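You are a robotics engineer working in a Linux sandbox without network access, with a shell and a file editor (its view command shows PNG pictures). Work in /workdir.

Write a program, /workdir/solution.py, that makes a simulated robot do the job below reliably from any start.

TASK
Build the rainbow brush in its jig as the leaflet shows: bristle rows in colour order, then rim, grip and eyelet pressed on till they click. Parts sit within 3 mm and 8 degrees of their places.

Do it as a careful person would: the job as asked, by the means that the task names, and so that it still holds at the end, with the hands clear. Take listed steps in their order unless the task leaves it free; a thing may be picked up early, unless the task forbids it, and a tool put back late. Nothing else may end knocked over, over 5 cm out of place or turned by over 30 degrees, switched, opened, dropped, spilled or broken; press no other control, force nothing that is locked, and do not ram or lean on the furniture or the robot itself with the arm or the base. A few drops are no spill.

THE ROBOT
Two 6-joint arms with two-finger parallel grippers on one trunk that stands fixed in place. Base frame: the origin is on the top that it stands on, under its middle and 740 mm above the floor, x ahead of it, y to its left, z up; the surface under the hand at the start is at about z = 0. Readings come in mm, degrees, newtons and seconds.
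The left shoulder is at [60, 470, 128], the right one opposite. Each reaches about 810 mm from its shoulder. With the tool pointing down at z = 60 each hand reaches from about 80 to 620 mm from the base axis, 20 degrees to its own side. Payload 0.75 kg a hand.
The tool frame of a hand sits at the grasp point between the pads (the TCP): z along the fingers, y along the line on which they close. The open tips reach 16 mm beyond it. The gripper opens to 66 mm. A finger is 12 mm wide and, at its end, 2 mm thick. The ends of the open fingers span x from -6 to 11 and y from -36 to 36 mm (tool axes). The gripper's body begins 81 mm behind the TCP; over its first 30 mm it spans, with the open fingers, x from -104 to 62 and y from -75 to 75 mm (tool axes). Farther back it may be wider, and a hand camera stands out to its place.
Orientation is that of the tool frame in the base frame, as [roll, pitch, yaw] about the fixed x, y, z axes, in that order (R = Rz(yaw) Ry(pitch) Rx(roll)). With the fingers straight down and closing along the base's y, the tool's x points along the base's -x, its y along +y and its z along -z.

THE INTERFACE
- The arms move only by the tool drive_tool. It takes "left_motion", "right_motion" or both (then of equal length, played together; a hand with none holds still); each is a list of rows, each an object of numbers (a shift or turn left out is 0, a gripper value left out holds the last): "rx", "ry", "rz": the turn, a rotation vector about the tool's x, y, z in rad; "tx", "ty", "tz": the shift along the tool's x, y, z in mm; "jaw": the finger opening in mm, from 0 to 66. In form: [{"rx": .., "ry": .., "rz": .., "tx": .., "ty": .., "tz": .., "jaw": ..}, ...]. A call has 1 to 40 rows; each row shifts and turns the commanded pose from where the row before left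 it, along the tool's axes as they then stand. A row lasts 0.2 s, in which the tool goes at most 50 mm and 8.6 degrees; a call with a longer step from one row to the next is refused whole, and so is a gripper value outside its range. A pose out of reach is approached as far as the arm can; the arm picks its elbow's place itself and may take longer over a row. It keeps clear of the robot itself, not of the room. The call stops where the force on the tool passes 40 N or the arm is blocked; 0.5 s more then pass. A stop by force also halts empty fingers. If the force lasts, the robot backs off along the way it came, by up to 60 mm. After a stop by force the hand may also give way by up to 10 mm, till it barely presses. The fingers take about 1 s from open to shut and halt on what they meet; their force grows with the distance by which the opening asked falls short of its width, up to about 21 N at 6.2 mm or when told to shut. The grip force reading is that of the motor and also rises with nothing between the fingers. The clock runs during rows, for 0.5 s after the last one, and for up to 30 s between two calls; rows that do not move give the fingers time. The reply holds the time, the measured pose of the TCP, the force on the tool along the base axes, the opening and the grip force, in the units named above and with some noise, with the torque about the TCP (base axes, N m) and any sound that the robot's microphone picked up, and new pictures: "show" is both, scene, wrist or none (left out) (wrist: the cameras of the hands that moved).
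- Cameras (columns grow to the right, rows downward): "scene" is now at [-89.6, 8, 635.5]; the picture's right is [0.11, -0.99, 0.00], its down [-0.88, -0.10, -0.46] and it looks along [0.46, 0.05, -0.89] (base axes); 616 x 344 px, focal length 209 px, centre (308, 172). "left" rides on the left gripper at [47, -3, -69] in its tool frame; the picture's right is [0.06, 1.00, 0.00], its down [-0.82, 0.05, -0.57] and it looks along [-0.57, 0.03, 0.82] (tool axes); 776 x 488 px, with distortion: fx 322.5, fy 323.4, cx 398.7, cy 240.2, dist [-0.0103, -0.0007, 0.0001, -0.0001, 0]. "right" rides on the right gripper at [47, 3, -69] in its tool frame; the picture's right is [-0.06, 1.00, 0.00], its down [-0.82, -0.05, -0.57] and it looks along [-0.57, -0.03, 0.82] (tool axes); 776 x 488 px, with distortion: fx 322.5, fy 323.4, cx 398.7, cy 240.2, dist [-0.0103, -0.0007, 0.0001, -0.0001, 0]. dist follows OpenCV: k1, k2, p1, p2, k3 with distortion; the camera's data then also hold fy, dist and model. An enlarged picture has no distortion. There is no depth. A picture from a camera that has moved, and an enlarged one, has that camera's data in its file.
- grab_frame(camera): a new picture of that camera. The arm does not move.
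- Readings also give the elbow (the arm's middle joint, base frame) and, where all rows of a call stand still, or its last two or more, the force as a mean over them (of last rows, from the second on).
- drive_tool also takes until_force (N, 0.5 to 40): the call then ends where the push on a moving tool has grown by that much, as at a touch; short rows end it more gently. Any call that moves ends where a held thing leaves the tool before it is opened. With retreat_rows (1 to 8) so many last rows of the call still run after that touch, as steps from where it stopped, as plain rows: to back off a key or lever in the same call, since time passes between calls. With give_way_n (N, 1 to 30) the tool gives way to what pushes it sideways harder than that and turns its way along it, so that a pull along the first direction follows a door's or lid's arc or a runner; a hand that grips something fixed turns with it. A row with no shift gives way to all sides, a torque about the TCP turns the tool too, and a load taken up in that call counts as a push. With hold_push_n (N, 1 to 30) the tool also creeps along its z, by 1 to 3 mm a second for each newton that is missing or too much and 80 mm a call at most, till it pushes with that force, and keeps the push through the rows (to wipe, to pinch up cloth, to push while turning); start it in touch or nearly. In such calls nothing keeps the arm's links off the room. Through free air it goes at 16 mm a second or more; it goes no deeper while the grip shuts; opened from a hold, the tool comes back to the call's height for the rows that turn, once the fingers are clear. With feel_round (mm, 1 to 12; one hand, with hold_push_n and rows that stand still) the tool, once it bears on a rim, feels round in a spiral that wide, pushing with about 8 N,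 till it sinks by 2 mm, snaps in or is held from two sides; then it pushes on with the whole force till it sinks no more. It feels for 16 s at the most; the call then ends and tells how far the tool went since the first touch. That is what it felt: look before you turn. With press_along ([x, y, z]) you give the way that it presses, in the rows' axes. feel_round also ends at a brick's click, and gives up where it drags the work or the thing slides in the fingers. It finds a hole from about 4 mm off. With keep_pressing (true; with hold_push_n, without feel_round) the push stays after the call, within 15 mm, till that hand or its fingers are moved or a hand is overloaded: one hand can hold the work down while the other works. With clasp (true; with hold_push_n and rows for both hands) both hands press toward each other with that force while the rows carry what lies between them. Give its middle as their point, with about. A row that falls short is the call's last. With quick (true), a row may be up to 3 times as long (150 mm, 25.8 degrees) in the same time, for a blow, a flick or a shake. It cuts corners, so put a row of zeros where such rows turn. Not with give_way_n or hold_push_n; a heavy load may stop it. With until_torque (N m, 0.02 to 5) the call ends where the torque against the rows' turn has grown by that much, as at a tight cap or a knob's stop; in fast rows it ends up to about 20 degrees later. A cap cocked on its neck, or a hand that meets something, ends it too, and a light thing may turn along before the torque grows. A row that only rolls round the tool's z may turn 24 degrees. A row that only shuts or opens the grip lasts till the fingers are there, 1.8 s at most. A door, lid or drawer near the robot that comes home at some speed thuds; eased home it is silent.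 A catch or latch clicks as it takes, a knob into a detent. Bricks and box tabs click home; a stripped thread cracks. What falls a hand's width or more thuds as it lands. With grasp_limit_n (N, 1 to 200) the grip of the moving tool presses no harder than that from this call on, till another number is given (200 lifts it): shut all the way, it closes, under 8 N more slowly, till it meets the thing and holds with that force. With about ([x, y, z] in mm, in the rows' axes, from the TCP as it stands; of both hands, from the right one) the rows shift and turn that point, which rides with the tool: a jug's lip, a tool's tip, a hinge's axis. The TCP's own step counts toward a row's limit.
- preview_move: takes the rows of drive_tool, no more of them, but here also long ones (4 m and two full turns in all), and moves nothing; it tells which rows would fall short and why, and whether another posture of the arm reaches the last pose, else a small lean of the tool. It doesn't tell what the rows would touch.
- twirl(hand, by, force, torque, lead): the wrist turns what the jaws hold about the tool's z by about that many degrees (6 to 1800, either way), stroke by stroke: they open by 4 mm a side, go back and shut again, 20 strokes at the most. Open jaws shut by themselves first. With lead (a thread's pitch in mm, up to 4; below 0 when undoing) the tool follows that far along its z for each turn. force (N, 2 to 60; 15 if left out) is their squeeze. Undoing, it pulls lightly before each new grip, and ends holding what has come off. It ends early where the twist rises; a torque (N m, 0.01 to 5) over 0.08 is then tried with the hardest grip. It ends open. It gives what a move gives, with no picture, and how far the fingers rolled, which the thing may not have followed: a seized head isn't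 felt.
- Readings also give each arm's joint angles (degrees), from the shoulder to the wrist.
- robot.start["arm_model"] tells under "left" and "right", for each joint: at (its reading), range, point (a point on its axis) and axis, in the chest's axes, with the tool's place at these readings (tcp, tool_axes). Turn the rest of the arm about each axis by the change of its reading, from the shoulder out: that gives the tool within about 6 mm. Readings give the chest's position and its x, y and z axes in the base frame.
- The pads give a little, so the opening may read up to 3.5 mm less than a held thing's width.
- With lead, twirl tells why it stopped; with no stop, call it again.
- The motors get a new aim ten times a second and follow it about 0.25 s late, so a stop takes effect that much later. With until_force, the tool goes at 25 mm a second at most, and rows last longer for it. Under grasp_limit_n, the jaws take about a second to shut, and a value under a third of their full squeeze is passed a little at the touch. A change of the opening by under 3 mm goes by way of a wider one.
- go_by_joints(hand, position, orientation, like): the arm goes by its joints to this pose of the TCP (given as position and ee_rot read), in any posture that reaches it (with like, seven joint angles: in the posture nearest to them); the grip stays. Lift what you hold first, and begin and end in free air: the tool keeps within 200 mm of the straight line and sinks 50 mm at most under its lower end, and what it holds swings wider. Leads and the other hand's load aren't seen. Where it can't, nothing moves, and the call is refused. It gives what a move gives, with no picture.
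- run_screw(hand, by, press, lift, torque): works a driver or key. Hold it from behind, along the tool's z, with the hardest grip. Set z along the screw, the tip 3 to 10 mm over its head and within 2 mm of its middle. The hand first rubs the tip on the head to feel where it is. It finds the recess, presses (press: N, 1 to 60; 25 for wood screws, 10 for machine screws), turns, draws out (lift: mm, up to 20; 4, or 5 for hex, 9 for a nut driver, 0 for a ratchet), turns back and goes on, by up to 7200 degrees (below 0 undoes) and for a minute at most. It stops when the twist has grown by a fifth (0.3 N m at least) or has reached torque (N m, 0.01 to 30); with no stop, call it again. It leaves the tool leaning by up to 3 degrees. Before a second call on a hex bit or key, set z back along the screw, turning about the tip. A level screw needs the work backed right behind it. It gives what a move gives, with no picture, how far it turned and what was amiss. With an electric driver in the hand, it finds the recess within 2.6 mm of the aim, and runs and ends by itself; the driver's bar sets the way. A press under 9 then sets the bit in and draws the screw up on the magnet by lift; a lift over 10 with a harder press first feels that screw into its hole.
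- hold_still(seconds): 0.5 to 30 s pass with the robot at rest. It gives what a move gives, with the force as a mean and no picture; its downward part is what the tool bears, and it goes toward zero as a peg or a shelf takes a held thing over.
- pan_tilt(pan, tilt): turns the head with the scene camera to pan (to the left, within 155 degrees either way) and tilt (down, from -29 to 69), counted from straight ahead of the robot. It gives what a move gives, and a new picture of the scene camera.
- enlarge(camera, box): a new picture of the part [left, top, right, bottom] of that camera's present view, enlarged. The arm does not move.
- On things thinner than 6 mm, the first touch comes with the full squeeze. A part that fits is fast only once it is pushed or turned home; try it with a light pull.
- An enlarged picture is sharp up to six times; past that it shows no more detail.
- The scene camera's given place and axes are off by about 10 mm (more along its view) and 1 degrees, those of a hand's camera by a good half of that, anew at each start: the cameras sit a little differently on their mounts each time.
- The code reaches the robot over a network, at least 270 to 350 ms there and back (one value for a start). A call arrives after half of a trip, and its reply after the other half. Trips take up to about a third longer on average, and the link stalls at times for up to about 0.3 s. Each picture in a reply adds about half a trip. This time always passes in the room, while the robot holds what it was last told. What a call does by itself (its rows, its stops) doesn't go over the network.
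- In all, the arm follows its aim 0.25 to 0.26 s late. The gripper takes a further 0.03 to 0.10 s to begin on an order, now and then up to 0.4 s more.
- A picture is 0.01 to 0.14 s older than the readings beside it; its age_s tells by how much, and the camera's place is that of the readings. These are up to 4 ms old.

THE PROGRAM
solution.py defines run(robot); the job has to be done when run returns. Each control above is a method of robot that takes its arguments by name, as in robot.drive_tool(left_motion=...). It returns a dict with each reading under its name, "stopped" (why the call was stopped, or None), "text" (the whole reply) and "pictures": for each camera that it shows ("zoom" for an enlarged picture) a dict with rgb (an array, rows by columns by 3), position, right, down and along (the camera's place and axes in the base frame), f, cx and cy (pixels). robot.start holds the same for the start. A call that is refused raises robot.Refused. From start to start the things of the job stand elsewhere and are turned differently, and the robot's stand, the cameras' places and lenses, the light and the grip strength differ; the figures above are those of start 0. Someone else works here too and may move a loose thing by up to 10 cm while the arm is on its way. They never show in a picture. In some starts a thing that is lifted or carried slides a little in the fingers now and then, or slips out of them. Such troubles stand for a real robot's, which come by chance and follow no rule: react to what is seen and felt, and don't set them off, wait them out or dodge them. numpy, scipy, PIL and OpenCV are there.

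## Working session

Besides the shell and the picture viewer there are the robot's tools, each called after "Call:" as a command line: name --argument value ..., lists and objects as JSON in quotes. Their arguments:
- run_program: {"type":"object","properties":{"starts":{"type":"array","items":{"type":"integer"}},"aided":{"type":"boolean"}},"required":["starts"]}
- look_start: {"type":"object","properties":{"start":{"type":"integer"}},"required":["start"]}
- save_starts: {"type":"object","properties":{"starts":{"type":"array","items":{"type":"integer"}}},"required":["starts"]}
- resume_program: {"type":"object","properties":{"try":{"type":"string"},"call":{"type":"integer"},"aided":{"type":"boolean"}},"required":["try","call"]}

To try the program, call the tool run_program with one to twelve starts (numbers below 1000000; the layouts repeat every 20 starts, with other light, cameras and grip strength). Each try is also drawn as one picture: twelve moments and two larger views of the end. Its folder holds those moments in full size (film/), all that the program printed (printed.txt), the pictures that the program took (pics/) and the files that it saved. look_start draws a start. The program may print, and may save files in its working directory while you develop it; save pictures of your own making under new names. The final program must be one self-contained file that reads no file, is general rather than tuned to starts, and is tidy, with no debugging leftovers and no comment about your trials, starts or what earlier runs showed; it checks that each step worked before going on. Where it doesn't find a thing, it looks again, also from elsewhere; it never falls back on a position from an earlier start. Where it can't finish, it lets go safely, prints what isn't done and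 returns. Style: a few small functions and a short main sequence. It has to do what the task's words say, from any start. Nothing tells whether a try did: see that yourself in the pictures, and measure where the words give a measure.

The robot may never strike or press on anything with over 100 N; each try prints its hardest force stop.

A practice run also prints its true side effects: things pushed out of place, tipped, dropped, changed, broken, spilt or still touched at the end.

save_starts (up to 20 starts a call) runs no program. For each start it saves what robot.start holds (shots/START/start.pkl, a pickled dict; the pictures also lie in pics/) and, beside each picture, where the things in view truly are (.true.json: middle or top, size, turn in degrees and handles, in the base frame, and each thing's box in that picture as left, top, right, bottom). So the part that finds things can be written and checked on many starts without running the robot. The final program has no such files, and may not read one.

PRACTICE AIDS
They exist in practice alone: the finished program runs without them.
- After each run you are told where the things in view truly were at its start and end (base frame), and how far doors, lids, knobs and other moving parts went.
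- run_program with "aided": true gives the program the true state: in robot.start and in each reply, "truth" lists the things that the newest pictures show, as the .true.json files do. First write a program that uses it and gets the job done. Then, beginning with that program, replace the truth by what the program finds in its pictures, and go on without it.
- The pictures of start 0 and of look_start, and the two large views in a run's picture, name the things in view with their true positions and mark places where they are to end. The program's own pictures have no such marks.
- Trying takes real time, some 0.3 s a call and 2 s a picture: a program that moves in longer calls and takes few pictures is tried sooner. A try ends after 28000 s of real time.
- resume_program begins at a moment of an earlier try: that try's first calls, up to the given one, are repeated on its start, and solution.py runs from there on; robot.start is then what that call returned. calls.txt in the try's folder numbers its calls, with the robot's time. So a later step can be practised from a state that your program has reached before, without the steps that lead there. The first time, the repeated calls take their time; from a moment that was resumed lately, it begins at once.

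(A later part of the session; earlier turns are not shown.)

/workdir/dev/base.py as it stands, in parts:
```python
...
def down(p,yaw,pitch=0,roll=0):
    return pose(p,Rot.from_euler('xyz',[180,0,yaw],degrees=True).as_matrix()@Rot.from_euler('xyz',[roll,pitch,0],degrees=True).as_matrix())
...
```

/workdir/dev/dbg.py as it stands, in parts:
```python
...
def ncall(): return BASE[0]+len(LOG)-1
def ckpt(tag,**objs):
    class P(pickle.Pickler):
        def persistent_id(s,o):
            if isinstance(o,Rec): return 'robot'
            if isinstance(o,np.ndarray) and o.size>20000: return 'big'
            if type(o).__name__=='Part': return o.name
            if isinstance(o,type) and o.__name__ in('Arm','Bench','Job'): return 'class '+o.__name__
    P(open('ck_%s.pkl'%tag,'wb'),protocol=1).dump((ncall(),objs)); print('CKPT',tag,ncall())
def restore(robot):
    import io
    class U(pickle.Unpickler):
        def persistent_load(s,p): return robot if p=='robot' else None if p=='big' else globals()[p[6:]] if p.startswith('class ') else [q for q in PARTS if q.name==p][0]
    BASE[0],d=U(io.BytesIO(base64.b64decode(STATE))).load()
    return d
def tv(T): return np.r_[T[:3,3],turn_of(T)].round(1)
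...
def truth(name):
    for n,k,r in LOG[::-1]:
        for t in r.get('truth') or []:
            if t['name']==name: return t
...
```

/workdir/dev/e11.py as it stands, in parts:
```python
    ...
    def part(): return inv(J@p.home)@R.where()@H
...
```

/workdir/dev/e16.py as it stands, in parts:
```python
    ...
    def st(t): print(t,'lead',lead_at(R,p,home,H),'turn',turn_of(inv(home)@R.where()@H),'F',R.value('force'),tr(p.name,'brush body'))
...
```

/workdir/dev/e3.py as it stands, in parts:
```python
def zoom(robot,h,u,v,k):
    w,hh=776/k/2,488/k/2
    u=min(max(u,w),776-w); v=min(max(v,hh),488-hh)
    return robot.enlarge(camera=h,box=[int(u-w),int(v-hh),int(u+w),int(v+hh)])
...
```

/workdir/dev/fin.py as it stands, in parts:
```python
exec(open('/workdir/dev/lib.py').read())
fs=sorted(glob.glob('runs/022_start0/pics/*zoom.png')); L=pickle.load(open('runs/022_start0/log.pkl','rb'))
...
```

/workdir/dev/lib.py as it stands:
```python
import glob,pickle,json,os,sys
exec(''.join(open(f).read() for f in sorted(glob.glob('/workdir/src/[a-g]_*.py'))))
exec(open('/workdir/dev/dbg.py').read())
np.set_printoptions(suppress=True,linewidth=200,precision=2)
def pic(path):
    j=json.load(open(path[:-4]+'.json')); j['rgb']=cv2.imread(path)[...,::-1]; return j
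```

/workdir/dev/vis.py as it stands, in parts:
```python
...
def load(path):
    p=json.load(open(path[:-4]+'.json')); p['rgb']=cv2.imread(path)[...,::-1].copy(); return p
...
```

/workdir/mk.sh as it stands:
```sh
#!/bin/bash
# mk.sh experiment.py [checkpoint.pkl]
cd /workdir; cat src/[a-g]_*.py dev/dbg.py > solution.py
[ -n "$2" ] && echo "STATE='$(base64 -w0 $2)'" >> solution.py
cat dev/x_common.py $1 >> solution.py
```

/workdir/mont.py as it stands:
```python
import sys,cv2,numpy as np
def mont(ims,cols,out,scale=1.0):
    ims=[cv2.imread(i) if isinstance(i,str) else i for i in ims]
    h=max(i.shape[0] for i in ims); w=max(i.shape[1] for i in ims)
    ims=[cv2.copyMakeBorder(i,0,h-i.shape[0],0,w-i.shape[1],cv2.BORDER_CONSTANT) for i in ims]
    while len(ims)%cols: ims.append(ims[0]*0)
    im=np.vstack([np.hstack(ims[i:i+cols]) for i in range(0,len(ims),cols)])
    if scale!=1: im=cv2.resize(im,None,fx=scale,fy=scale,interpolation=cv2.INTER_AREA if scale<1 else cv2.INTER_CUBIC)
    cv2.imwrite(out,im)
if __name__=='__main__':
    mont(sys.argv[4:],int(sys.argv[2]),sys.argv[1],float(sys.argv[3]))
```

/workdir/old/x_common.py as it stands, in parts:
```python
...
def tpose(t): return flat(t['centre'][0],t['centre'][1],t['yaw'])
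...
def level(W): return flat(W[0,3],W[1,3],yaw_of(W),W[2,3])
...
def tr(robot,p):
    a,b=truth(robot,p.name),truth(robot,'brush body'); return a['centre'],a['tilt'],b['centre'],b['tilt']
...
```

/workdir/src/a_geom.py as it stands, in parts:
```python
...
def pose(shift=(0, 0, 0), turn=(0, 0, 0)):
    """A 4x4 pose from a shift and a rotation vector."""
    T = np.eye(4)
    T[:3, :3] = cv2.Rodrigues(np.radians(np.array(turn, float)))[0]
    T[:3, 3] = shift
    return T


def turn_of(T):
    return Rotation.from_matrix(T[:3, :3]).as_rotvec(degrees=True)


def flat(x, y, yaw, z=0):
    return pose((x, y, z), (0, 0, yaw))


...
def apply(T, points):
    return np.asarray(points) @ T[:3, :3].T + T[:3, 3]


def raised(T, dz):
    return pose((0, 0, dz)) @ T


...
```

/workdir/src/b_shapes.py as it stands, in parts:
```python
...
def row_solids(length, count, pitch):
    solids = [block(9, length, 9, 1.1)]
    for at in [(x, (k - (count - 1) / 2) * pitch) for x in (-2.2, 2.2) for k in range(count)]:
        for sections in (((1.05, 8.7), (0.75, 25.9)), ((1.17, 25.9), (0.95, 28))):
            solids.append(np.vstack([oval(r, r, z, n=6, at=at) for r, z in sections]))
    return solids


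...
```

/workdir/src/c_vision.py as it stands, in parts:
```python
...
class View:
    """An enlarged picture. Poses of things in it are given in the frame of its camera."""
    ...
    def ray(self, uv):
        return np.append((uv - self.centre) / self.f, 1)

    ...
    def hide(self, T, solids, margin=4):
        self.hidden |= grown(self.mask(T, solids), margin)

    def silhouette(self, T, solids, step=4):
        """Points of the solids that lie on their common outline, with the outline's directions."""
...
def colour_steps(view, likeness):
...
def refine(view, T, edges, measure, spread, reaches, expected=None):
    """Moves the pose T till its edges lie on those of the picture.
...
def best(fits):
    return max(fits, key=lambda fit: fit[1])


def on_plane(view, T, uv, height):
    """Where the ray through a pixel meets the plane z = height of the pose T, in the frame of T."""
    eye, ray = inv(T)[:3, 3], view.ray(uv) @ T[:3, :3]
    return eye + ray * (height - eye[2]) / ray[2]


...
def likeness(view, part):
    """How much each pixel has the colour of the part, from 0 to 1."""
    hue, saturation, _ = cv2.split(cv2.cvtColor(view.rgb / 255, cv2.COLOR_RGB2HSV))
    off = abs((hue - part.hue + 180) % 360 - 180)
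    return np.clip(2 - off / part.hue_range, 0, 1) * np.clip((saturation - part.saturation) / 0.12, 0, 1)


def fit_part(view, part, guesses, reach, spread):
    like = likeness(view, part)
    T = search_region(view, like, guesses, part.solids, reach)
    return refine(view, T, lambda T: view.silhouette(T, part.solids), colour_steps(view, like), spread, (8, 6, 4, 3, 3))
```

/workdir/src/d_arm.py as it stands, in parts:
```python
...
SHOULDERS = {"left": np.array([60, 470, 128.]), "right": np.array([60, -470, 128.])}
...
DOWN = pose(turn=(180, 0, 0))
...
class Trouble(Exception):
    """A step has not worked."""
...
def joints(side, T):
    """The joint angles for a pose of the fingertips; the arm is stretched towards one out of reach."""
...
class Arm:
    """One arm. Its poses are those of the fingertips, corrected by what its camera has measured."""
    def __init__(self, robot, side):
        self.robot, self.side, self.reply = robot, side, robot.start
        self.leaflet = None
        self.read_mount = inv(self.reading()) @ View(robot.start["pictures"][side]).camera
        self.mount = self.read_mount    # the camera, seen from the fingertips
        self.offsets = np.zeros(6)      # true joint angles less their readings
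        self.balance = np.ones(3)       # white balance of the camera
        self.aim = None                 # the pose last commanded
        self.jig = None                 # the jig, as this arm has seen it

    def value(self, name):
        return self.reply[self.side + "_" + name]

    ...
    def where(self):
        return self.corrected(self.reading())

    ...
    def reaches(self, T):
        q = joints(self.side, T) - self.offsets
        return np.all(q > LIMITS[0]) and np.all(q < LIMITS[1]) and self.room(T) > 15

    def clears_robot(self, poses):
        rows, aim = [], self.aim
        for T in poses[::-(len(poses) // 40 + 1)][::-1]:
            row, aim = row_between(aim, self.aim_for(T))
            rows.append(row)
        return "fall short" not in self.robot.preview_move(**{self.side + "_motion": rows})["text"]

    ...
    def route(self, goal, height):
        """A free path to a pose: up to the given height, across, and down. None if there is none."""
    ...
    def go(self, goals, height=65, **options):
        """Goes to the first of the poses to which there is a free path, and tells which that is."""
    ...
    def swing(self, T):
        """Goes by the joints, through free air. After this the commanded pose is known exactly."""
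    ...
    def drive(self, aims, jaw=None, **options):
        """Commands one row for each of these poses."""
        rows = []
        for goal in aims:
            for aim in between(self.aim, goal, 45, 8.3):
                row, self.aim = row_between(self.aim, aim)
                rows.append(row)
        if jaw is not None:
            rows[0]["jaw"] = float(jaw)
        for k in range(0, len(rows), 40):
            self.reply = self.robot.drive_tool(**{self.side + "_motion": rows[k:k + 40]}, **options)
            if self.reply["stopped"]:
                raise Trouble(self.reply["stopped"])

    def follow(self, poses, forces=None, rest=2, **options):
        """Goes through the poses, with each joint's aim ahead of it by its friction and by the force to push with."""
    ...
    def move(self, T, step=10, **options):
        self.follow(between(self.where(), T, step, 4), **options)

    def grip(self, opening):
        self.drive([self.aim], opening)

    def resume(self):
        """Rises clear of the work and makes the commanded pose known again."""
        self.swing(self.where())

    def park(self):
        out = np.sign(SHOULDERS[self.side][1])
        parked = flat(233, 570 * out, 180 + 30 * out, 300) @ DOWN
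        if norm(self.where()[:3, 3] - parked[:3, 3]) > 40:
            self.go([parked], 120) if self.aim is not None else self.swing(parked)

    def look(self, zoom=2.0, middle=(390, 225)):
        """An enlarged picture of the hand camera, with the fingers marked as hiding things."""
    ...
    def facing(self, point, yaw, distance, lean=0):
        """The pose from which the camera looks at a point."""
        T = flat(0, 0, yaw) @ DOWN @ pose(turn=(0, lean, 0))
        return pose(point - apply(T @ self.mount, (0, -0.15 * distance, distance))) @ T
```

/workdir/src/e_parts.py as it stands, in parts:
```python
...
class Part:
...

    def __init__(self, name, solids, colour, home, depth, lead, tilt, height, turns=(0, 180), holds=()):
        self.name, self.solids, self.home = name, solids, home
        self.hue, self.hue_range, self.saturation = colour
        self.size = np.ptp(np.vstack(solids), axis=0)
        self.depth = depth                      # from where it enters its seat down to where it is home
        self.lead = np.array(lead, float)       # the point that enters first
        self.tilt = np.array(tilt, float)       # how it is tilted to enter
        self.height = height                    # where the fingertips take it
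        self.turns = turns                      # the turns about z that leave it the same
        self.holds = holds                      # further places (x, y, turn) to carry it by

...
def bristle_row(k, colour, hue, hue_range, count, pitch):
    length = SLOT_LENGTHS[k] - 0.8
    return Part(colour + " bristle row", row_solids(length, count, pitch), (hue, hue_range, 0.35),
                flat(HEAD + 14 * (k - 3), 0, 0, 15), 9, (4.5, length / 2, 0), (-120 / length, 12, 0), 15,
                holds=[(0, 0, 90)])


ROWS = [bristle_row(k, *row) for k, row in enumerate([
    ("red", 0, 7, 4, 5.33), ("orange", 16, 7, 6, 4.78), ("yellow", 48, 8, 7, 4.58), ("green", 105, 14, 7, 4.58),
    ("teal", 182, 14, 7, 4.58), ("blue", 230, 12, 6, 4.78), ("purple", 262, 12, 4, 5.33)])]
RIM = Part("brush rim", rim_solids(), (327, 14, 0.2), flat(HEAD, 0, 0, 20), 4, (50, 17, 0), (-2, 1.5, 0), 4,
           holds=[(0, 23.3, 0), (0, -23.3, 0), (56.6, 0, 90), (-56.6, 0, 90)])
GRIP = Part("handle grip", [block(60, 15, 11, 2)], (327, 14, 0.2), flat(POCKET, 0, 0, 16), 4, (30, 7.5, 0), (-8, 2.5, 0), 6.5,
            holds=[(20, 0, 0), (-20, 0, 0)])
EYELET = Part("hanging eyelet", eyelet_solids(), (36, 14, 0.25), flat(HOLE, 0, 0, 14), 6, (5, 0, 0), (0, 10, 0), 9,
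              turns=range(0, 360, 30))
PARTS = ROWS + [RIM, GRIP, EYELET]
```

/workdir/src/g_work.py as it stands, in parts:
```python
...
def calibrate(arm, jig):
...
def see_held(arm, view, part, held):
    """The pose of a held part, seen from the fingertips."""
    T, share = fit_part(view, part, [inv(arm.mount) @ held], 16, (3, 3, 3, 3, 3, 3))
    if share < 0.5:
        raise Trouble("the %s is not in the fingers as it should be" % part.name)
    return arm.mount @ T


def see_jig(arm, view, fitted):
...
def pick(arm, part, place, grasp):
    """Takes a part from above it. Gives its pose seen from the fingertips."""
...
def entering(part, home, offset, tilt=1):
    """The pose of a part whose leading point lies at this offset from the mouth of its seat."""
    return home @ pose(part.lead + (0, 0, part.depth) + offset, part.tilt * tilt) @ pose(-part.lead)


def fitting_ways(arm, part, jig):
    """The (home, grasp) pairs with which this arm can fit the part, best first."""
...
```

Call:
resume_program --try "023_start1" --call 52 --aided true

```text
start 1: the program ran to its end; ended at 93 s after 12 calls; force stops 0; side effects: rb rim is still touched; picture: runs/024_start1/film.png
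truly, at the start (base frame, mm): red bristle row middle [142.0, -16.0, 14.0], turned -159.0 degrees; orange bristle row middle [278.0, -386.0, 14.0], turned 141.0 degrees; yellow bristle row middle [433.0, 186.0, 14.0], turned -65.0 degrees; green bristle row middle [545.0, -475.0, 14.0], turned 103.0 degrees; teal bristle row middle [494.0, 190.0, 14.0], turned 161.0 degrees; blue bristle row middle [418.0, -352.0, 14.0], turned -70.0 degrees; purple bristle row middle [515.0, -24.0, 14.0], turned 62.0 degrees; brush rim middle [224.0, -104.0, 5.0], turned 94.0 degrees; handle grip middle [190.0, 115.0, 6.0], turned -13.0 degrees; hanging eyelet middle [456.0, -161.0, 7.0], turned -96.0 degrees; brush body middle [370.0, -86.0, 16.0], turned -90.0 degrees; eyelet stand middle [335.0, -400.0, 5.0], turned -90.0 degrees; leaflet middle [663.0, 29.0, 133.0], turned -91.0 degrees
truly, at the end (base frame, mm): red bristle row middle [142.0, -16.0, 14.0], turned -159.0 degrees; orange bristle row middle [278.0, -386.0, 14.0], turned 141.0 degrees; yellow bristle row middle [433.0, 186.0, 14.0], turned -65.0 degrees; green bristle row middle [545.0, -475.0, 14.0], turned 103.0 degrees; teal bristle row middle [494.0, 190.0, 14.0], turned 161.0 degrees; blue bristle row middle [418.0, -352.0, 14.0], turned -70.0 degrees; purple bristle row middle [515.0, -24.0, 14.0], turned 62.0 degrees; brush rim middle [371.0, -140.0, 24.0], turned -90.0 degrees; handle grip middle [190.0, 115.0, 6.0], turned -13.0 degrees; hanging eyelet middle [456.0, -161.0, 7.0], turned -96.0 degrees; brush body middle [370.0, -86.0, 16.0], turned -89.0 degrees; eyelet stand middle [335.0, -400.0, 5.0], turned -90.0 degrees; leaflet middle [663.0, 29.0, 133.0], turned -91.0 degrees
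hover lead [0.7  1.63 2.17] turn [-1.66  1.44  0.28] F [-3.9, -4.6, 0.6] [([372.0, -140.0, 32.0], -90.0, 2), ([370.0, -86.0, 16.0], -90.0, 0)]
dip lead [ 1.43  0.83 -2.83] turn [-1.76  1.54  0.01] F [0.4, -0.2, 2.8] [([371.0, -140.0, 27.0], -90.0, 3), ([371.0, -86.0, 16.0], -90.0, 1)]
push lead [ 0.49 -2.24 -4.36] turn [-2.47  2.01 -0.58] F [6.4, -6.9, 4.4] [([369.0, -139.0, 26.0], -91.0, 3), ([369.0, -86.0, 16.0], -91.0, 0)]
  #56 None ['heard: snap']
level lead [ 1.04 -1.72 -3.76] turn [-0.34  0.61 -0.87] F [3.5, -2.7, 6.6] [([369.0, -140.0, 25.0], -91.0, 1), ([370.0, -86.0, 16.0], -90.0, 1)]
 #57 brush 0.76 [ 373.4 -140.1   21.1   -0.7    0.6  -91.7]
 #57 jig 0.91 [374.7 -86.1   0.5  -0.7  -0.1 -90.8]
  held [ 1.2 -0.2 -2.5 -0.4 -8.3 -0. ] lead [ 0.6  -1.57 -4.33] turn [-0.43  0.56 -0.85]
press 5 lead [ 0.83  0.27 -3.17] turn [ 0.3  -0.15  0.05] F [-4.6, -4.0, 7.9] [([371.0, -140.0, 25.0], -90.0, 0), ([370.0, -86.0, 16.0], -90.0, 0)]
press 10 lead [ 0.66  0.96 -3.24] turn [ 0.4  -0.15  0.24] F [-4.2, -1.3, 13.1] [([371.0, -140.0, 25.0], -90.0, 0), ([370.0, -86.0, 16.0], -89.0, 0)]
press 15 lead [ 0.81  0.89 -3.14] turn [ 0.51 -0.34  0.22] F [-5.2, -1.9, 17.1] [([371.0, -140.0, 25.0], -90.0, 0), ([370.0, -86.0, 16.0], -89.0, 0)]
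press 20 lead [ 0.8   0.99 -3.12] turn [ 0.61 -0.43  0.31] F [-2.1, 1.5, 23.8] [([371.0, -140.0, 25.0], -90.0, 0), ([370.0, -86.0, 16.0], -89.0, 0)]
press 25 lead [ 0.97  1.29 -3.  ] turn [ 0.83 -0.71  0.59] F [-3.3, 0.7, 23.5] [([371.0, -140.0, 25.0], -90.0, 0), ([370.0, -86.0, 16.0], -89.0, 0)]
press 30 lead [ 1.3   1.69 -3.06] turn [ 1.16 -1.08  1.06] F [-3.2, 1.6, 27.8] [([371.0, -140.0, 24.0], -90.0, 0), ([370.0, -86.0, 16.0], -89.0, 0)]
 #64 brush 0.78 [ 375.  -140.2   20.9    0.5   -0.5  -90.5]
 #64 jig 0.96 [374.8 -86.1   0.2   0.4  -0.9 -90.6]
  held [ 0.6 -0.3 -1.8 -0.3 -6.6 -0.8] lead [ 0.56  0.93 -4.06] turn [-0.11  0.34  0.07]
```

```bash
cd /workdir; python3 - <<'E'
s=open('src/e_parts.py').read()
s=s.replace('''depth, lead, tilt, height, turns=(0, 180), holds=()):''','''depth, lead, tilt, slack, height, turns=(0, 180), holds=()):''')
s=s.replace('''        self.height = height ''','''        self.slack = np.array([*slack, 0])      # how far from the wall of its seat it is set down
        self.height = height ''')
s=s.replace("(-120 / length, 12, 0), 15,","(-120 / length, 12, 0), (-1.4, -1.6), 15,")
s=s.replace("(-2, 1.5, 0), 4,","(-2, 1.5, 0), (1.2, 1.2), 4.5,")
s=s.replace("(-8, 2.5, 0), 6.5,","(-8, 2.5, 0), (-1.6, -1.4), 7,")
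s=s.replace("(0, 10, 0), 9,","(0, 12, 0), (-1.4, 0), 9.5,")
open('src/e_parts.py','w').write(s)
s=open('src/d_arm.py').read()
a=s.index('    def resume'); b=s.index('    def park')
s=s[:a]+s[b:]
s=s.replace('''            if self.reply["stopped"]:''','''            self.heard += self.reply.get("heard") or ""
            if self.reply["stopped"]:''')
s=s.replace('''        self.leaflet = None
''','''        self.leaflet = None
        self.heard = ""
''')
s=s.replace('''    def grip(self''','''    def rise(self, dz, **options):
        self.move(raised(self.where(), dz), **options)

    def grip(self''')
open('src/d_arm.py','w').write(s)
E
cat >> src/c_vision.py <<'E'


def patches(view, part):
    """Where patches of the part's colour, and of about its size, lie on the table; the likeliest first."""
    mask = ((likeness(view, part) > 0.5) & (view.hidden == 0)).astype(np.uint8)
    gap = max(3, int(4 * view.f / view.camera[2, 3]))
    _, _, stats, centres = cv2.connectedComponentsWithStats(cv2.morphologyEx(mask, cv2.MORPH_CLOSE, np.ones((gap, gap))))
    found = []
    for area, centre in zip(stats[1:, 4], centres[1:]):
        point = on_plane(view, inv(view.camera), centre, part.size[2] / 2) * (1, 1, 0)
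        if area > 15 and (view.camera[:3, :3] @ view.ray(centre))[2] < -0.2 and on_table(point):
            share = area / max(1, view.mask(inv(view.camera) @ pose(point), part.solids).sum())
            if 0.15 < share < 3:
                found.append((abs(np.log(share)), point))
    return [point for _, point in sorted(found, key=lambda f: f[0])]


def on_table(point):
    return -170 < point[0] < 720 and abs(point[1]) < 620
E
cat >> src/g_work.py <<'E'

def find(arm, part, point):
    """Looks for a part around a point, from up to three sides. Gives its pose, or None."""
    waist = joints(arm.side, pose(point) @ DOWN)[0]
    poses = [arm.facing(point, waist + 180 + roll, distance, lean) for distance, lean in ((200, 0), (200, -20), (230, 15))
             for roll in (0, 60, -60, 120, -120, 160, -160)]
    for _ in range(3):
        poses = poses[arm.go(poses, jaw=66) + 1:]
        view = arm.look(1.1)
        fits = [fit_part(view, part, [inv(view.camera) @ flat(*spot[:2], yaw) for yaw in range(0, 180, 10)], 30, (9, 9, 3, 0.5, 0.5, 9))
                for spot in patches(view, part)[:3]]
        if fits and best(fits)[1] > 0.5:
            return level(view.camera @ best(fits)[0])
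    return None


def take(arm, part, place, grasps):
    """Takes a part with the first of the grasps that the arm can get to. Gives that grasp's number and the part's pose in the hand."""
    for k, grasp in enumerate(grasps):
        turned = [place @ flat(0, 0, turn) for turn in part.turns]
        for T in sorted(turned, key=lambda T: abs(joints(arm.side, T @ grasp)[5])):
            if arm.reaches(T @ grasp) and arm.clears_robot([raised(T @ grasp, 30), raised(T @ grasp, -4)]):
                path = arm.route(raised(T @ grasp, 24), 65)
                if path:
                    arm.follow(path)
                    return k, pick(arm, part, T, grasp)
    return None


def carry_height(part, held):
    return 52 - apply(DOWN @ held, np.vstack(part.solids))[:, 2].min()


def look_at_work(arm, part, held, fitted):
    view = arm.look(np.clip(170 / part.size.max(), 1.3, 2))
    held = see_held(arm, view, part, held)
    view.hide(inv(arm.mount) @ held, part.solids)
    see_jig(arm, view, fitted)
    return held


def put_in(arm, part, home, held, fitted):
    """Sets the leading edge of the held part into its seat, pushes it to the wall, and levels it on the way down."""
    def hand(offset, dz, tilt=1):
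        return entering(part, arm.jig @ home, offset + np.array([0, 0, dz]), tilt) @ inv(held)

    def lead():
        return apply(inv(arm.jig @ home) @ arm.where() @ held, part.lead) - part.lead - (0, 0, part.depth)

    arm.go([hand(part.slack, 26)], carry_height(part, held))
    for dz in (26, 6, 3, 3, 3):
        if dz < 26:
            arm.move(hand(part.slack, dz), 6)
        held = look_at_work(arm, part, held, fitted)
        print("  hover", lead() - part.slack, turn_of(inv(arm.jig @ home) @ arm.where() @ held) - part.tilt, "held", tv(DOWN @ held))  # DEBUG
        if dz < 26 and norm((lead() - part.slack)[:2]) < 1.0:
            break
    push = -(arm.jig @ home)[:3, :3] @ np.sign(part.slack)
    arm.heard = ""
    arm.move(hand(part.slack, -1.5), 3)
    print("  dip", lead(), arm.value("force"))  # DEBUG
    arm.follow([hand(part.slack / 2, -2.5), hand(0, -3), hand(0, -4)], [push * 1, push * 1.8, push * 1.8])
    print("  push", lead(), arm.value("force"))  # DEBUG
    steps = np.linspace(0, 1, 5)[1:]
    arm.follow([hand(0, -4 - (part.depth - 3) * s, 1 - s) for s in steps], [push * 1.8 * (1 - s) for s in steps])
    print("  level", lead(), arm.value("force"), arm.heard, tr(part.name, "brush body"))  # DEBUG
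    return held, lead()[2] < 2 - part.depth


def let_go(arm):
    arm.move(arm.where())
    arm.grip(min(66, arm.value("opening") + 14))
    arm.rise(30)


def free_spots(part, bench):
    """Clear places on the table, those near the way from the part to the jig first."""
    spots, radius = [], norm(part.size[:2]) / 2
    for x in range(110, 500, 20):
        for y in range(-300, 301, 20):
            gaps = [norm(np.maximum(abs(apply(inv(bench.jig), (x, y, 0))[:2]) - (140, 46), 0)), np.hypot(x, y) - 90]
            gaps += [norm(point[:2] - (x, y)) - norm(other.size[:2]) / 2 - 10 for other, point in bench.points.items() if other is not part]
            if min(gaps) > radius + 25:
                spots.append(np.array([x, y, 0]))
    return sorted(spots, key=lambda spot: norm(spot - bench.points[part]) + 1.5 * norm(spot - bench.jig[:3, 3]))


def set_down_nearer(arm, part, place, bench, fitter):
    """Carries a part to a free spot from which the fitting arm can take it."""
    grasps = [part.grasp(lean, *hold) for lean in (0, 12, -12, 24, -24) for hold in [(0, 0, 0), *part.holds]]
    taken = take(arm, part, place, grasps)
    if taken is None:
        return False
    held, grasp = taken[1], fitting_ways(fitter, part, bench.jig)[0][1]
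    goals = [flat(*spot[:2], yaw, place[2, 3]) for spot in free_spots(part, bench) for yaw in range(0, 360, 30)]
    goals = (T for T in goals if arm.reaches(raised(T, 50) @ inv(held))
             and all(fitter.reaches(T @ flat(x, y, 0, 50) @ grasp) for x in (-20, 20) for y in (-20, 20)))
    goals = [T for T, _ in zip(goals, range(12))]
    goal = goals[arm.go([raised(T, 10) @ inv(held) for T in goals], carry_height(part, held))]
    held = see_held(arm, arm.look(1.5), part, held)
    arm.move(raised(goal, -1) @ inv(held), 4)
    let_go(arm)
    bench.points[part] = goal[:3, 3]
    return True


def install(part, bench):
    point = bench.points[part]
    fitters = [arm for arm in bench.arms if fitting_ways(arm, part, bench.jig)]
    fitters.sort(key=lambda arm: norm(point - SHOULDERS[arm.side]))
    nearest = min(bench.arms, key=lambda arm: norm(point - SHOULDERS[arm.side]))
    arm = fitters[0] if norm((point - SHOULDERS[fitters[0].side])[:2]) < 570 else nearest
    bench.call(arm)
    place = find(arm, part, point)
    if place is None:
        raise Trouble("the %s is not found" % part.name)
    bench.points[part] = place[:3, 3]
    ways = fitting_ways(arm, part, arm.jig)
    taken = take(arm, part, place, [grasp for _, grasp in ways])
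    if taken is None:
        set_down_nearer(arm, part, place, bench, fitters[0])
        return False
    home, held = ways[taken[0]][0], taken[1]
    for _ in range(6):
        held, entered = put_in(arm, part, home, held, bench.fitted)
        if entered:
            break
        print("  MISS", part.name)  # DEBUG
        arm.rise(20)
    let_go(arm)
    print("DONE", part.name, ncall(), tr(part.name, "brush body"))  # DEBUG
    return True
E
cat >> dev/x_common.py <<'E'
class Bench:
    def __init__(s,robot):
        s.arms=[Arm(robot,'right'),Arm(robot,'left')]; s.fitted=[]
        for a in s.arms: a.park()
        robot.pan_tilt(pan=0,tilt=64)
        s.jig=tpose(truth('brush body')); s.points={p:tpose(truth(p.name))[:3,3] for p in PARTS if truth(p.name)}
        for a in s.arms: a.leaflet=tpose(truth('leaflet'))
    def call(s,arm):
        for a in s.arms:
            if a is not arm: a.park()
        if arm.jig is None: calibrate(arm,s.jig)
        arm.swing(arm.where())
def build(b):
    for p in PARTS:
        if p in b.fitted: continue
        print('==',p.name,ncall()); ckpt(p.name.split()[0 if p in ROWS else 1],b=b)
        for _ in range(3):
            if install(p,b): break
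        b.fitted.append(p); del b.points[p]
    for a in b.arms: a.park()
E
cat > dev/e17.py <<'E'
def main(robot): build(restore(robot)['b'] if 'STATE' in globals() else Bench(robot))
E
./mk.sh dev/e17.py
```

```text
(no output)
```

Call:
run_program --starts '[1]' --aided true

```text
start 1: the program crashed; ended at 467 s after 278 calls; force stops 0; side effects: none; picture: runs/025_start1/film.png
truly, at the start (base frame, mm): red bristle row middle [142.0, -16.0, 14.0], turned -159.0 degrees; orange bristle row middle [278.0, -386.0, 14.0], turned 141.0 degrees; yellow bristle row middle [433.0, 186.0, 14.0], turned -65.0 degrees; green bristle row middle [545.0, -475.0, 14.0], turned 103.0 degrees; teal bristle row middle [494.0, 190.0, 14.0], turned 161.0 degrees; blue bristle row middle [418.0, -352.0, 14.0], turned -70.0 degrees; purple bristle row middle [515.0, -24.0, 14.0], turned 62.0 degrees; brush rim middle [224.0, -104.0, 5.0], turned 94.0 degrees; handle grip middle [190.0, 115.0, 6.0], turned -13.0 degrees; hanging eyelet middle [456.0, -161.0, 7.0], turned -96.0 degrees; brush body middle [370.0, -86.0, 16.0], turned -90.0 degrees; eyelet stand middle [335.0, -400.0, 5.0], turned -90.0 degrees; leaflet middle [663.0, 29.0, 133.0], turned -91.0 degrees
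truly, at the end (base frame, mm): orange bristle row middle [371.0, -112.0, 29.0], turned -89.0 degrees; yellow bristle row middle [371.0, -127.0, 29.0], turned -90.0 degrees; green bristle row middle [371.0, -141.0, 29.0], turned -90.0 degrees; teal bristle row middle [371.0, -155.0, 29.0], turned -89.0 degrees; blue bristle row middle [371.0, -168.0, 29.0], turned 90.0 degrees; purple bristle row middle [515.0, -24.0, 14.0], turned 62.0 degrees; brush rim middle [224.0, -104.0, 5.0], turned 94.0 degrees; handle grip middle [190.0, 115.0, 6.0], turned -13.0 degrees; hanging eyelet middle [456.0, -161.0, 7.0], turned -96.0 degrees; brush body middle [370.0, -87.0, 16.0], turned -89.0 degrees; leaflet middle [663.0, 29.0, 133.0], turned -91.0 degrees; eyelet stand middle [335.0, -400.0, 5.0], turned -90.0 degrees
30.7    7.3   11.2  -90.3]
 #241 jig 0.81 [376.3 -87.6   0.8  -0.3  -0.5 -90.6]
  hover [ 0.38 -0.77  3.51] [ 0.2   0.25 -0.08] held [  2.6   0.  -16.1   0.5  -8.6  -0.4]
  dip [-0.42 -1.62 -1.32] [-4.3, -3.1, 0.1]
  push [-0.08  0.18 -2.07] [-5.0, 3.5, 10.9]
  level [-0.09 -0.29 -9.11] [-3.2, -3.3, 0.1]  [([371.0, -155.0, 30.0], -90.0, 0), ([371.0, -87.0, 16.0], -90.0, 0)]
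DONE teal bristle row 247 [([371.0, -155.0, 29.0], -90.0, 0), ([370.0, -87.0, 16.0], -90.0, 0)]
== blue bristle row 247
CKPT blue 247
 #252 blue 1.00 [ 423.8 -354.5   -0.7   -0.1    0.1  109.4]
 #257 blue 0.96 [ 421.7 -357.4    0.9    0.    -0.4  109.6]
 #259 blue 0.95 [ 421.5 -357.3    0.8    0.    -0.5  109.6]
 #265 blue 0.74 [ 372.7 -168.8   55.7    6.3   12.4  -90.3]
 #265 jig 0.83 [375.8 -86.7   0.1  -0.9   0.3 -90.4]
  hover [ 2.29 -2.04 29.11] [ 0.1   0.29 -0.21] held [  1.4  -0.3 -11.8  -0.7  -7.3  -0.2]
 #267 blue 0.80 [ 372.8 -167.5   32.1    5.    12.5  -89.9]
 #267 jig 0.80 [376.2 -87.6   0.9   0.2  -1.  -90.4]
  hover [-0.21 -0.97  3.76] [-2.31 -0.27  0.13] held [  1.4  -0.6 -11.8  -1.5  -7.6   0.1]
  dip [-1.63 -2.33 -0.56] [4.1, 2.9, -1.8]
  push [ 0.36  0.53 -1.28] [-5.6, 1.1, 9.5]
  level [-0.11 -0.51 -8.62] [-5.6, -5.7, 2.2]  [([371.0, -168.0, 30.0], 90.0, 2), ([370.0, -87.0, 16.0], -89.0, 0)]
DONE blue bristle row 273 [([371.0, -168.0, 29.0], 90.0, 0), ([370.0, -87.0, 16.0], -89.0, 0)]
== purple bristle row 273
CKPT purple 273
 #278 purple 0.29 [524.7 -23.8   0.5  -0.    0.    0.7]
Traceback (most recent call last):
  File "solution.py", line 913, in run
    try: main(Rec(robot))
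         ~~~~^^^^^^^^^^^^
  File "solution.py", line 961, in main
    def main(robot): build(restore(robot)['b'] if 'STATE' in globals() else Bench(robot))
                     ~~~~~^^^^^^^^^^^^^^^^^^^^^^^^^^^^^^^^^^^^^^^^^^^^^^^^^^^^^^^^^^^^^^^
  File "solution.py", line 958, in build
    if install(p,b): break
       ~~~~~~~^^^^^
  File "solution.py", line 841, in install
    place = find(arm, part, point)
  File "solution.py", line 735, in find
    poses = poses[arm.go(poses, jaw=66) + 1:]
                  ~~~~~~^^^^^^^^^^^^^^^
  File "solution.py", line 510, in go
    raise Trouble("no free path for the %s arm" % self.side)
<run_path>.Trouble: no free path for the right arm
```

```bash
cd /workdir; grep -v '^ #\|^cal\|CKPT' runs/025_start1/printed.txt | cut -c1-150 | head -70; grep '^ #' runs/025_start1/printed.txt | awk '{printf "%s:%s:%s ", $1,$2,$3}'
```

```text
== red bristle row 3
 fingers 1.00 [ 3.7  7.9  0.7 -0.5  0.8 -0.8]
  hover [ 4.45 -0.08 23.22] [-1.63  0.6   0.54] held [  1.7  -0.4 -14.1  -1.   -7.4  -0.2]
  hover [ 1.72 -0.47  3.96] [0.37 0.18 0.17] held [  1.8  -0.3 -13.8  -0.8  -7.   -0.3]
  hover [ 1.16 -0.83  3.66] [-0.25 -0.46 -0.23] held [  1.9  -0.3 -13.7  -0.7  -7.2  -0.6]
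  hover [ 1.26 -0.66  0.44] [ 0.16 -0.04  0.18] held [  1.8  -0.3 -13.8  -0.7  -7.2  -0.4]
  hover [ 0.94 -0.48  3.19] [-0.13 -0.33  0.1 ] held [  2.   -0.3 -13.6  -0.6  -7.3  -0.4]
  dip [ 0.2  -1.69 -1.43] [1.2, 0.3, 4.4]
  push [ 1.43  0.88 -2.83] [-2.7, 5.0, 4.6]
  level [ 0.53  0.78 -8.28] [-3.4, -5.4, 0.6]  [([371.0, -98.0, 29.0], -90.0, 0), ([371.0, -86.0, 16.0], -90.0, 0)]
DONE red bristle row 55 [([371.0, -98.0, 29.0], -90.0, 0), ([371.0, -86.0, 16.0], -90.0, 0)]
== orange bristle row 55
  hover [ 1.17 -3.35 26.63] [ 0.45 -0.28  0.75] held [  0.4  -0.3 -12.2  -0.5  -8.    0.7]
  hover [ 0.9  -1.36  4.23] [-0.15  0.1  -0.37] held [  0.7  -0.2 -11.7  -0.3  -7.9   0.3]
  hover [-0.16  0.26  1.89] [ 0.17 -1.15 -0.1 ] held [  0.4  -0.  -12.6  -0.2  -9.1   0.5]
  dip [-2.37 -2.79 -0.93] [2.0, 2.2, 2.3]
  push [ 0.57  0.11 -2.96] [-2.8, 6.2, 4.3]
  level [ 0.11 -0.   -9.06] [-3.4, -4.1, 0.5]  [([371.0, -112.0, 29.0], -90.0, 0), ([371.0, -87.0, 16.0], -90.0, 0)]
DONE orange bristle row 81 [([371.0, -112.0, 29.0], -90.0, 0), ([371.0, -87.0, 16.0], -90.0, 0)]
== yellow bristle row 81
 fingers 0.99 [ 2.   3.8 -5.4  0.  -0.6 -0. ]
  hover [ 0.46  0.74 28.74] [1.54 0.24 0.61] held [  0.8  -0.1 -13.    0.4  -7.5   0.4]
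  hover [0.77 0.26 5.82] [-0.36  0.08  0.25] held [  1.   -0.1 -12.7   0.4  -7.2   0.5]
  dip [-2.13 -2.17 -1.46] [1.1, -0.2, 4.5]
  push [-0.11  0.23 -2.83] [-2.2, 7.1, 5.0]
  level [-0.15 -0.12 -9.11] [-4.6, -4.7, 0.6]  [([371.0, -126.0, 30.0], -90.0, 2), ([371.0, -86.0, 16.0], -90.0, 0)]
DONE yellow bristle row 158 [([371.0, -127.0, 29.0], -90.0, 0), ([371.0, -87.0, 16.0], -90.0, 0)]
== green bristle row 158
  hover [ 1.57  0.42 27.42] [-0.48 -0.27  0.41] held [  1.6  -0.4 -12.8  -0.9  -8.5   0.4]
  hover [-0.89 -0.69  3.14] [-1.12 -0.19  0.05] held [  1.6  -0.4 -12.8  -0.9  -8.5   0.5]
  hover [ 1.55 -0.65  3.36] [ 0.08 -0.31 -0.  ] held [  1.5  -0.4 -12.7  -0.9  -8.5   0.3]
  hover [ 0.61 -0.02  3.18] [0.15 0.09 0.11] held [  1.6  -0.4 -12.7  -0.9  -8.2   0.4]
  dip [-0.18 -1.73 -2.25] [-0.1, 0.3, 2.4]
  push [-0.28 -0.07 -2.29] [-2.9, 5.7, 9.4]
  level [-0.23 -0.31 -9.05] [-2.9, -2.8, 0.9]  [([371.0, -141.0, 30.0], -90.0, 1), ([371.0, -87.0, 16.0], -90.0, 0)]
DONE green bristle row 188 [([371.0, -141.0, 29.0], -90.0, 0), ([371.0, -87.0, 16.0], -90.0, 0)]
== teal bristle row 188
  hover [-2.03  0.42 29.22] [ 0.95 -0.66  0.11] held [  2.5   0.  -16.2   0.5  -8.4  -0.2]
  hover [ 1.99 -2.27  1.68] [-0.73 -0.2  -0.33] held [  2.4  -0.  -16.3   0.6  -8.6  -0.2]
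  hover [-0.06  1.22  3.31] [-0.03 -0.29 -0.07] held [  2.5   0.  -16.2   0.4  -8.9  -0.3]
  hover [ 0.38 -0.77  3.51] [ 0.2   0.25 -0.08] held [  2.6   0.  -16.1   0.5  -8.6  -0.4]
  dip [-0.42 -1.62 -1.32] [-4.3, -3.1, 0.1]
  push [-0.08  0.18 -2.07] [-5.0, 3.5, 10.9]
  level [-0.09 -0.29 -9.11] [-3.2, -3.3, 0.1]  [([371.0, -155.0, 30.0], -90.0, 0), ([371.0, -87.0, 16.0], -90.0, 0)]
DONE teal bristle row 247 [([371.0, -155.0, 29.0], -90.0, 0), ([370.0, -87.0, 16.0], -90.0, 0)]
== blue bristle row 247
  hover [ 2.29 -2.04 29.11] [ 0.1   0.29 -0.21] held [  1.4  -0.3 -11.8  -0.7  -7.3  -0.2]
  hover [-0.21 -0.97  3.76] [-2.31 -0.27  0.13] held [  1.4  -0.6 -11.8  -1.5  -7.6   0.1]
  dip [-1.63 -2.33 -0.56] [4.1, 2.9, -1.8]
  push [ 0.36  0.53 -1.28] [-5.6, 1.1, 9.5]
  level [-0.11 -0.51 -8.62] [-5.6, -5.7, 2.2]  [([371.0, -168.0, 30.0], 90.0, 2), ([370.0, -87.0, 16.0], -89.0, 0)]
DONE blue bristle row 273 [([371.0, -168.0, 29.0], 90.0, 0), ([370.0, -87.0, 16.0], -89.0, 0)]
== purple bristle row 273
Traceback (most recent call last):
  File "solution.py", line 913, in run
    try: main(Rec(robot))
         ~~~~^^^^^^^^^^^^
  File "solution.py", line 961, in main
    def main(robot): build(restore(robot)['b'] if 'STATE' in globals() else Bench(robot))
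                     ~~~~~^^^^^^^^^^^^^^^^^^^^^^^^^^^^^^^^^^^^^^^^^^^^^^^^^^^^^^^^^^^^^^^
  File "solution.py", line 958, in build
    if install(p,b): break
       ~~~~~~~^^^^^
  File "solution.py", line 841, in install
    place = find(arm, part, point)
  File "solution.py", line 735, in find
#7:jig:0.82 #11:jig:0.91 #15:jig:0.87 #19:jig:0.94 #23:jig:0.84 #28:red:0.72 #28:red:0.20 #33:red:1.00 #35:red:1.00 #41:red:0.95 #41:jig:0.59 #41:jig:0.87 #43:red:0.75 #43:jig:0.86 #45:red:0.78 #45:jig:0.85 #47:red:0.76 #47:jig:0.86 #49:red:0.82 #49:jig:0.85 #60:orange:1.00 #65:orange:0.99 #71:orange:0.83 #71:jig:0.83 #73:orange:0.79 #73:jig:0.84 #75:orange:0.78 #75:jig:0.89 #89:jig:0.82 #93:jig:0.89 #98:jig:0.87 #102:jig:0.85 #106:jig:0.81 #111:yellow:0.97 #111:yellow:0.24 #116:yellow:0.79 #118:yellow:0.79 #124:yellow:0.88 #137:yellow:0.95 #137:yellow:0.37 #142:yellow:0.71 #144:yellow:0.73 #150:yellow:0.67 #150:jig:0.89 #152:yellow:0.62 #152:jig:0.78 #163:green:0.95 #168:green:0.80 #170:green:0.83 #176:green:0.76 #176:jig:0.81 #178:green:0.77 #178:jig:0.87 #180:green:0.78 #180:jig:0.84 #182:green:0.80 #182:jig:0.83 #196:teal:0.92 #201:teal:0.67 #203:teal:0.63 #209:teal:0.85 #222:teal:0.93 #227:teal:0.69 #229:teal:0.72 #235:teal:0.76 #235:jig:0.91 #237:teal:0.83 #237:jig:0.79 #239:teal:0.79 #239:jig:0.81 #241:teal:0.84 #241:jig:0.81 #252:blue:1.00 #257:blue:0.96 #259:blue:0.95 #265:blue:0.74 #265:jig:0.83 #267:blue:0.80 #267:jig:0.80 #278:purple:0.29 
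```

```bash
cd /workdir; d=runs/025_start1; python3 mont.py v/m.png 3 0.55 $d/o278_p.jpg $d/o267_p.jpg $d/o267_j.jpg $d/o241_p.jpg $d/o259_p.jpg $d/o252_p.jpg
```

```text
(no output)
```

View /workdir/v/m.png

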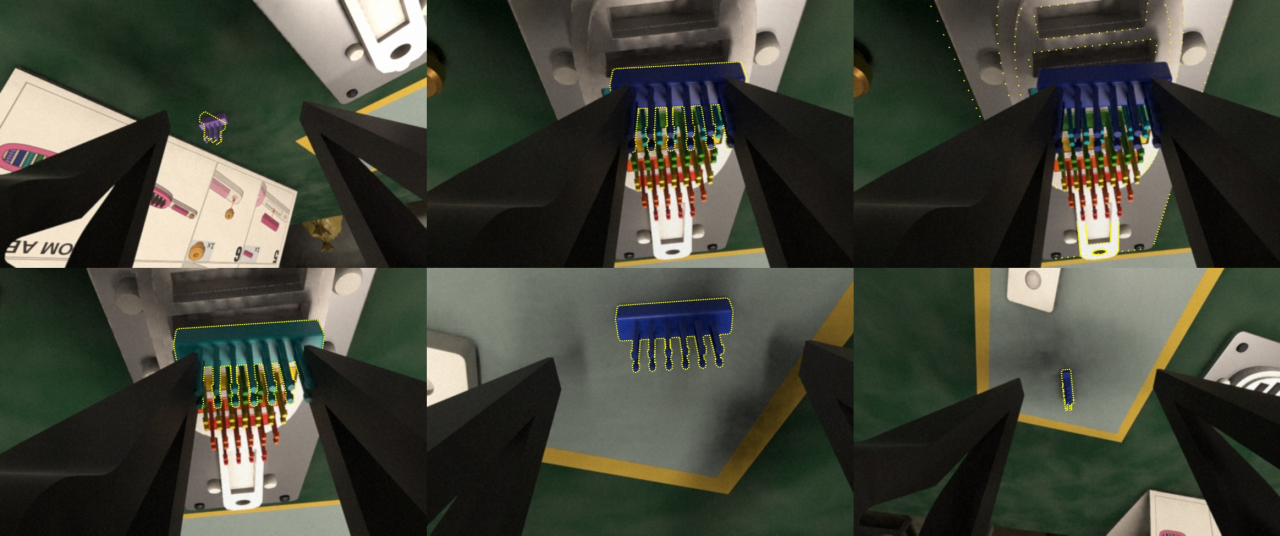

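```bash
cd /workdir; d=runs/025_start1; python3 - <<'E'
import cv2,numpy as np
d='runs/025_start1/'
ims=[cv2.imread(d+f'o{n}_p.jpg')[20:260,230:560] for n in ('118','170','203','229')]
cv2.imwrite('v/m.png',np.hstack(ims))
E
```

```text
(no output)
```

View /workdir/v/m.png

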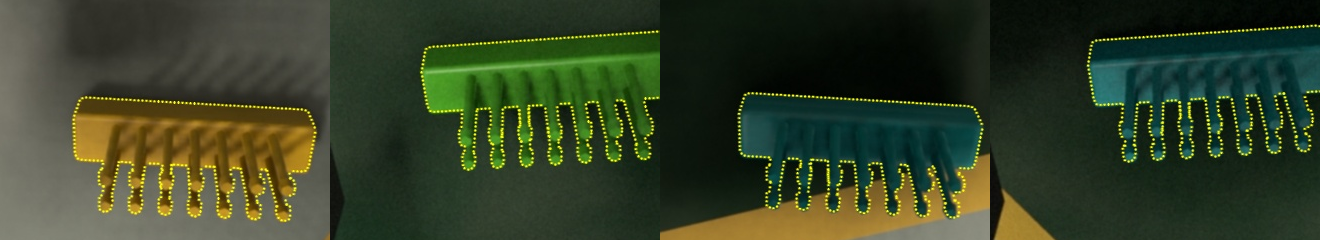

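```bash
cd /workdir; cat >> dev/lib.py <<'E'
def zooms(d):
    """call number -> picture file"""
    L=pickle.load(open(d+'/log.pkl','rb')); calls=[i for i,(n,k,r) in enumerate(L) if n=='enlarge']
    return dict(zip(calls,sorted(glob.glob(d+'/pics/*zoom.png')))),L
E
cat > dev/pitch.py <<'E'
exec(open('/workdir/dev/lib.py').read())
Z,L=zooms('runs/025_start1'); print(len(Z))
for k,calls in ((2,(116,118,142,144)),(3,(168,170)),(4,(201,203,227,229))):
    p=ROWS[k]; 
    for c in calls:
        v=View(pic(Z[c])); v.hidden[260:]=1; v.hidden[150:,:200]=1; v.hidden[150:,620:]=1
        pt=patches(v,p)[0]; T,sh=fit_part(v,p,[inv(v.camera)@flat(*pt[:2],y,z) for y in range(0,180,6) for z in (-8,0,8)],60,(9,9,9,3,3,9)); out=[]
        for pitch in (4.4,4.5,4.58,4.67,4.75,4.83,4.92,5):
            S=row_solids(p.size[1],7,pitch); like=likeness(v,p)
            out.append(round(float(refine(v,T,lambda T:v.silhouette(T,S),colour_steps(v,like),(5,5,5,3,3,3),(6,4,3,3))[1]),2))
        print(p.name,c,out)
E
python3 dev/pitch.py
```

```text
56
yellow bristle row 116 [0.36, 0.35, 0.35, 0.35, 0.35, 0.35, 0.35, 0.35]
yellow bristle row 118 [0.88, 0.9, 0.86, 0.81, 0.76, 0.48, 0.4, 0.45]
yellow bristle row 142 [0.92, 0.89, 0.8, 0.77, 0.7, 0.68, 0.67, 0.4]
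yellow bristle row 144 [0.94, 0.89, 0.8, 0.7, 0.65, 0.63, 0.59, 0.41]Traceback (most recent call last):
  File "/workdir/dev/pitch.py", line 7, in <module>
    pt=patches(v,p)[0]; T,sh=fit_part(v,p,[inv(v.camera)@flat(*pt[:2],y,z) for y in range(0,180,6) for z in (-8,0,8)],60,(9,9,9,3,3,9)); out=[]
       ~~~~~~~~~~~~^^^
IndexError: list index out of range
```

```bash
cd /workdir; python3 - <<'E'
s=open('dev/pitch.py').read()
s=s.replace("pt=patches(v,p)[0];","m=(likeness(v,p)>.5)&(v.hidden==0); n,lab,st,ce=cv2.connectedComponentsWithStats(m.astype(np.uint8)); pt=on_plane(v,inv(v.camera),ce[1+st[1:,4].argmax()],8);").replace("(4.4,4.5,4.58,4.67,4.75,4.83,4.92,5)","(4.2,4.3,4.4,4.5,4.58,4.67,4.75)")
open('dev/pitch.py','w').write(s)
E
python3 dev/pitch.py; python3 - <<'E'
exec(open('/workdir/dev/lib.py').read())
Z,L=zooms('runs/025_start1')
v=View(pic(Z[278])); h=cv2.cvtColor(v.rgb/255,cv2.COLOR_RGB2HSV); print(h[222:240:3,372:410:4,0].round(),h[222:240:3,372:410:4,1])
E
```

```text
56
yellow bristle row 116 [0.5, 0.78, 0.86, 0.92, 0.84, 0.8, 0.76]
yellow bristle row 118 [0.49, 0.79, 0.88, 0.9, 0.86, 0.81, 0.76]
yellow bristle row 142 [0.76, 0.89, 0.92, 0.89, 0.8, 0.77, 0.7]
yellow bristle row 144 [0.73, 0.88, 0.94, 0.89, 0.8, 0.7, 0.65]
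green bristle row 168 [0.56, 0.85, 0.9, 0.92, 0.81, 0.77, 0.68]
green bristle row 170 [0.51, 0.85, 0.91, 0.91, 0.81, 0.73, 0.69]
teal bristle row 201 [0.47, 0.69, 0.75, 0.75, 0.77, 0.74, 0.74]
teal bristle row 203 [0.47, 0.7, 0.77, 0.76, 0.76, 0.72, 0.74]
teal bristle row 227 [0.69, 0.85, 0.93, 0.88, 0.81, 0.78, 0.71]
teal bristle row 229 [0.64, 0.88, 0.93, 0.9, 0.82, 0.76, 0.7]
[[271. 270. 273. 273. 273. 273. 271. 269. 272. 274.]
 [273. 273. 272. 274. 272. 269. 271. 268. 271. 272.]
 [275. 273. 271. 273. 270. 268. 271. 270. 254. 155.]
 [272. 271. 274. 269. 268. 267. 245. 267. 215. 126.]
 [272. 262. 270. 265. 249. 268. 222. 269. 219. 122.]
 [267. 259. 263. 269. 247. 268. 216. 269. 208. 125.]] [[0.4  0.39 0.38 0.34 0.35 0.37 0.38 0.39 0.35 0.35]
 [0.34 0.35 0.38 0.38 0.38 0.39 0.35 0.41 0.35 0.32]
 [0.43 0.38 0.41 0.37 0.37 0.46 0.31 0.41 0.27 0.2 ]
 [0.4  0.41 0.37 0.48 0.32 0.43 0.26 0.37 0.18 0.41]
 [0.39 0.44 0.33 0.44 0.21 0.44 0.18 0.36 0.16 0.38]
 [0.33 0.39 0.29 0.43 0.22 0.4  0.14 0.32 0.18 0.4 ]]
```

```bash
cd /workdir; sed -i 's/("yellow", 48, 8, 7, 4.58), ("green", 105, 14, 7, 4.58)/("yellow", 48, 8, 7, 4.42), ("green", 105, 14, 7, 4.45)/; s/("teal", 182, 14, 7, 4.58)/("teal", 182, 14, 7, 4.42)/; s/("purple", 262, 12/("purple", 268, 12/; s/(hue, hue_range, 0.35)/(hue, hue_range, 0.2 if colour == "purple" else 0.35)/' src/e_parts.py; ./mk.sh dev/e17.py runs/025_start1/ck_purple.pkl
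```

```text
(no output)
```

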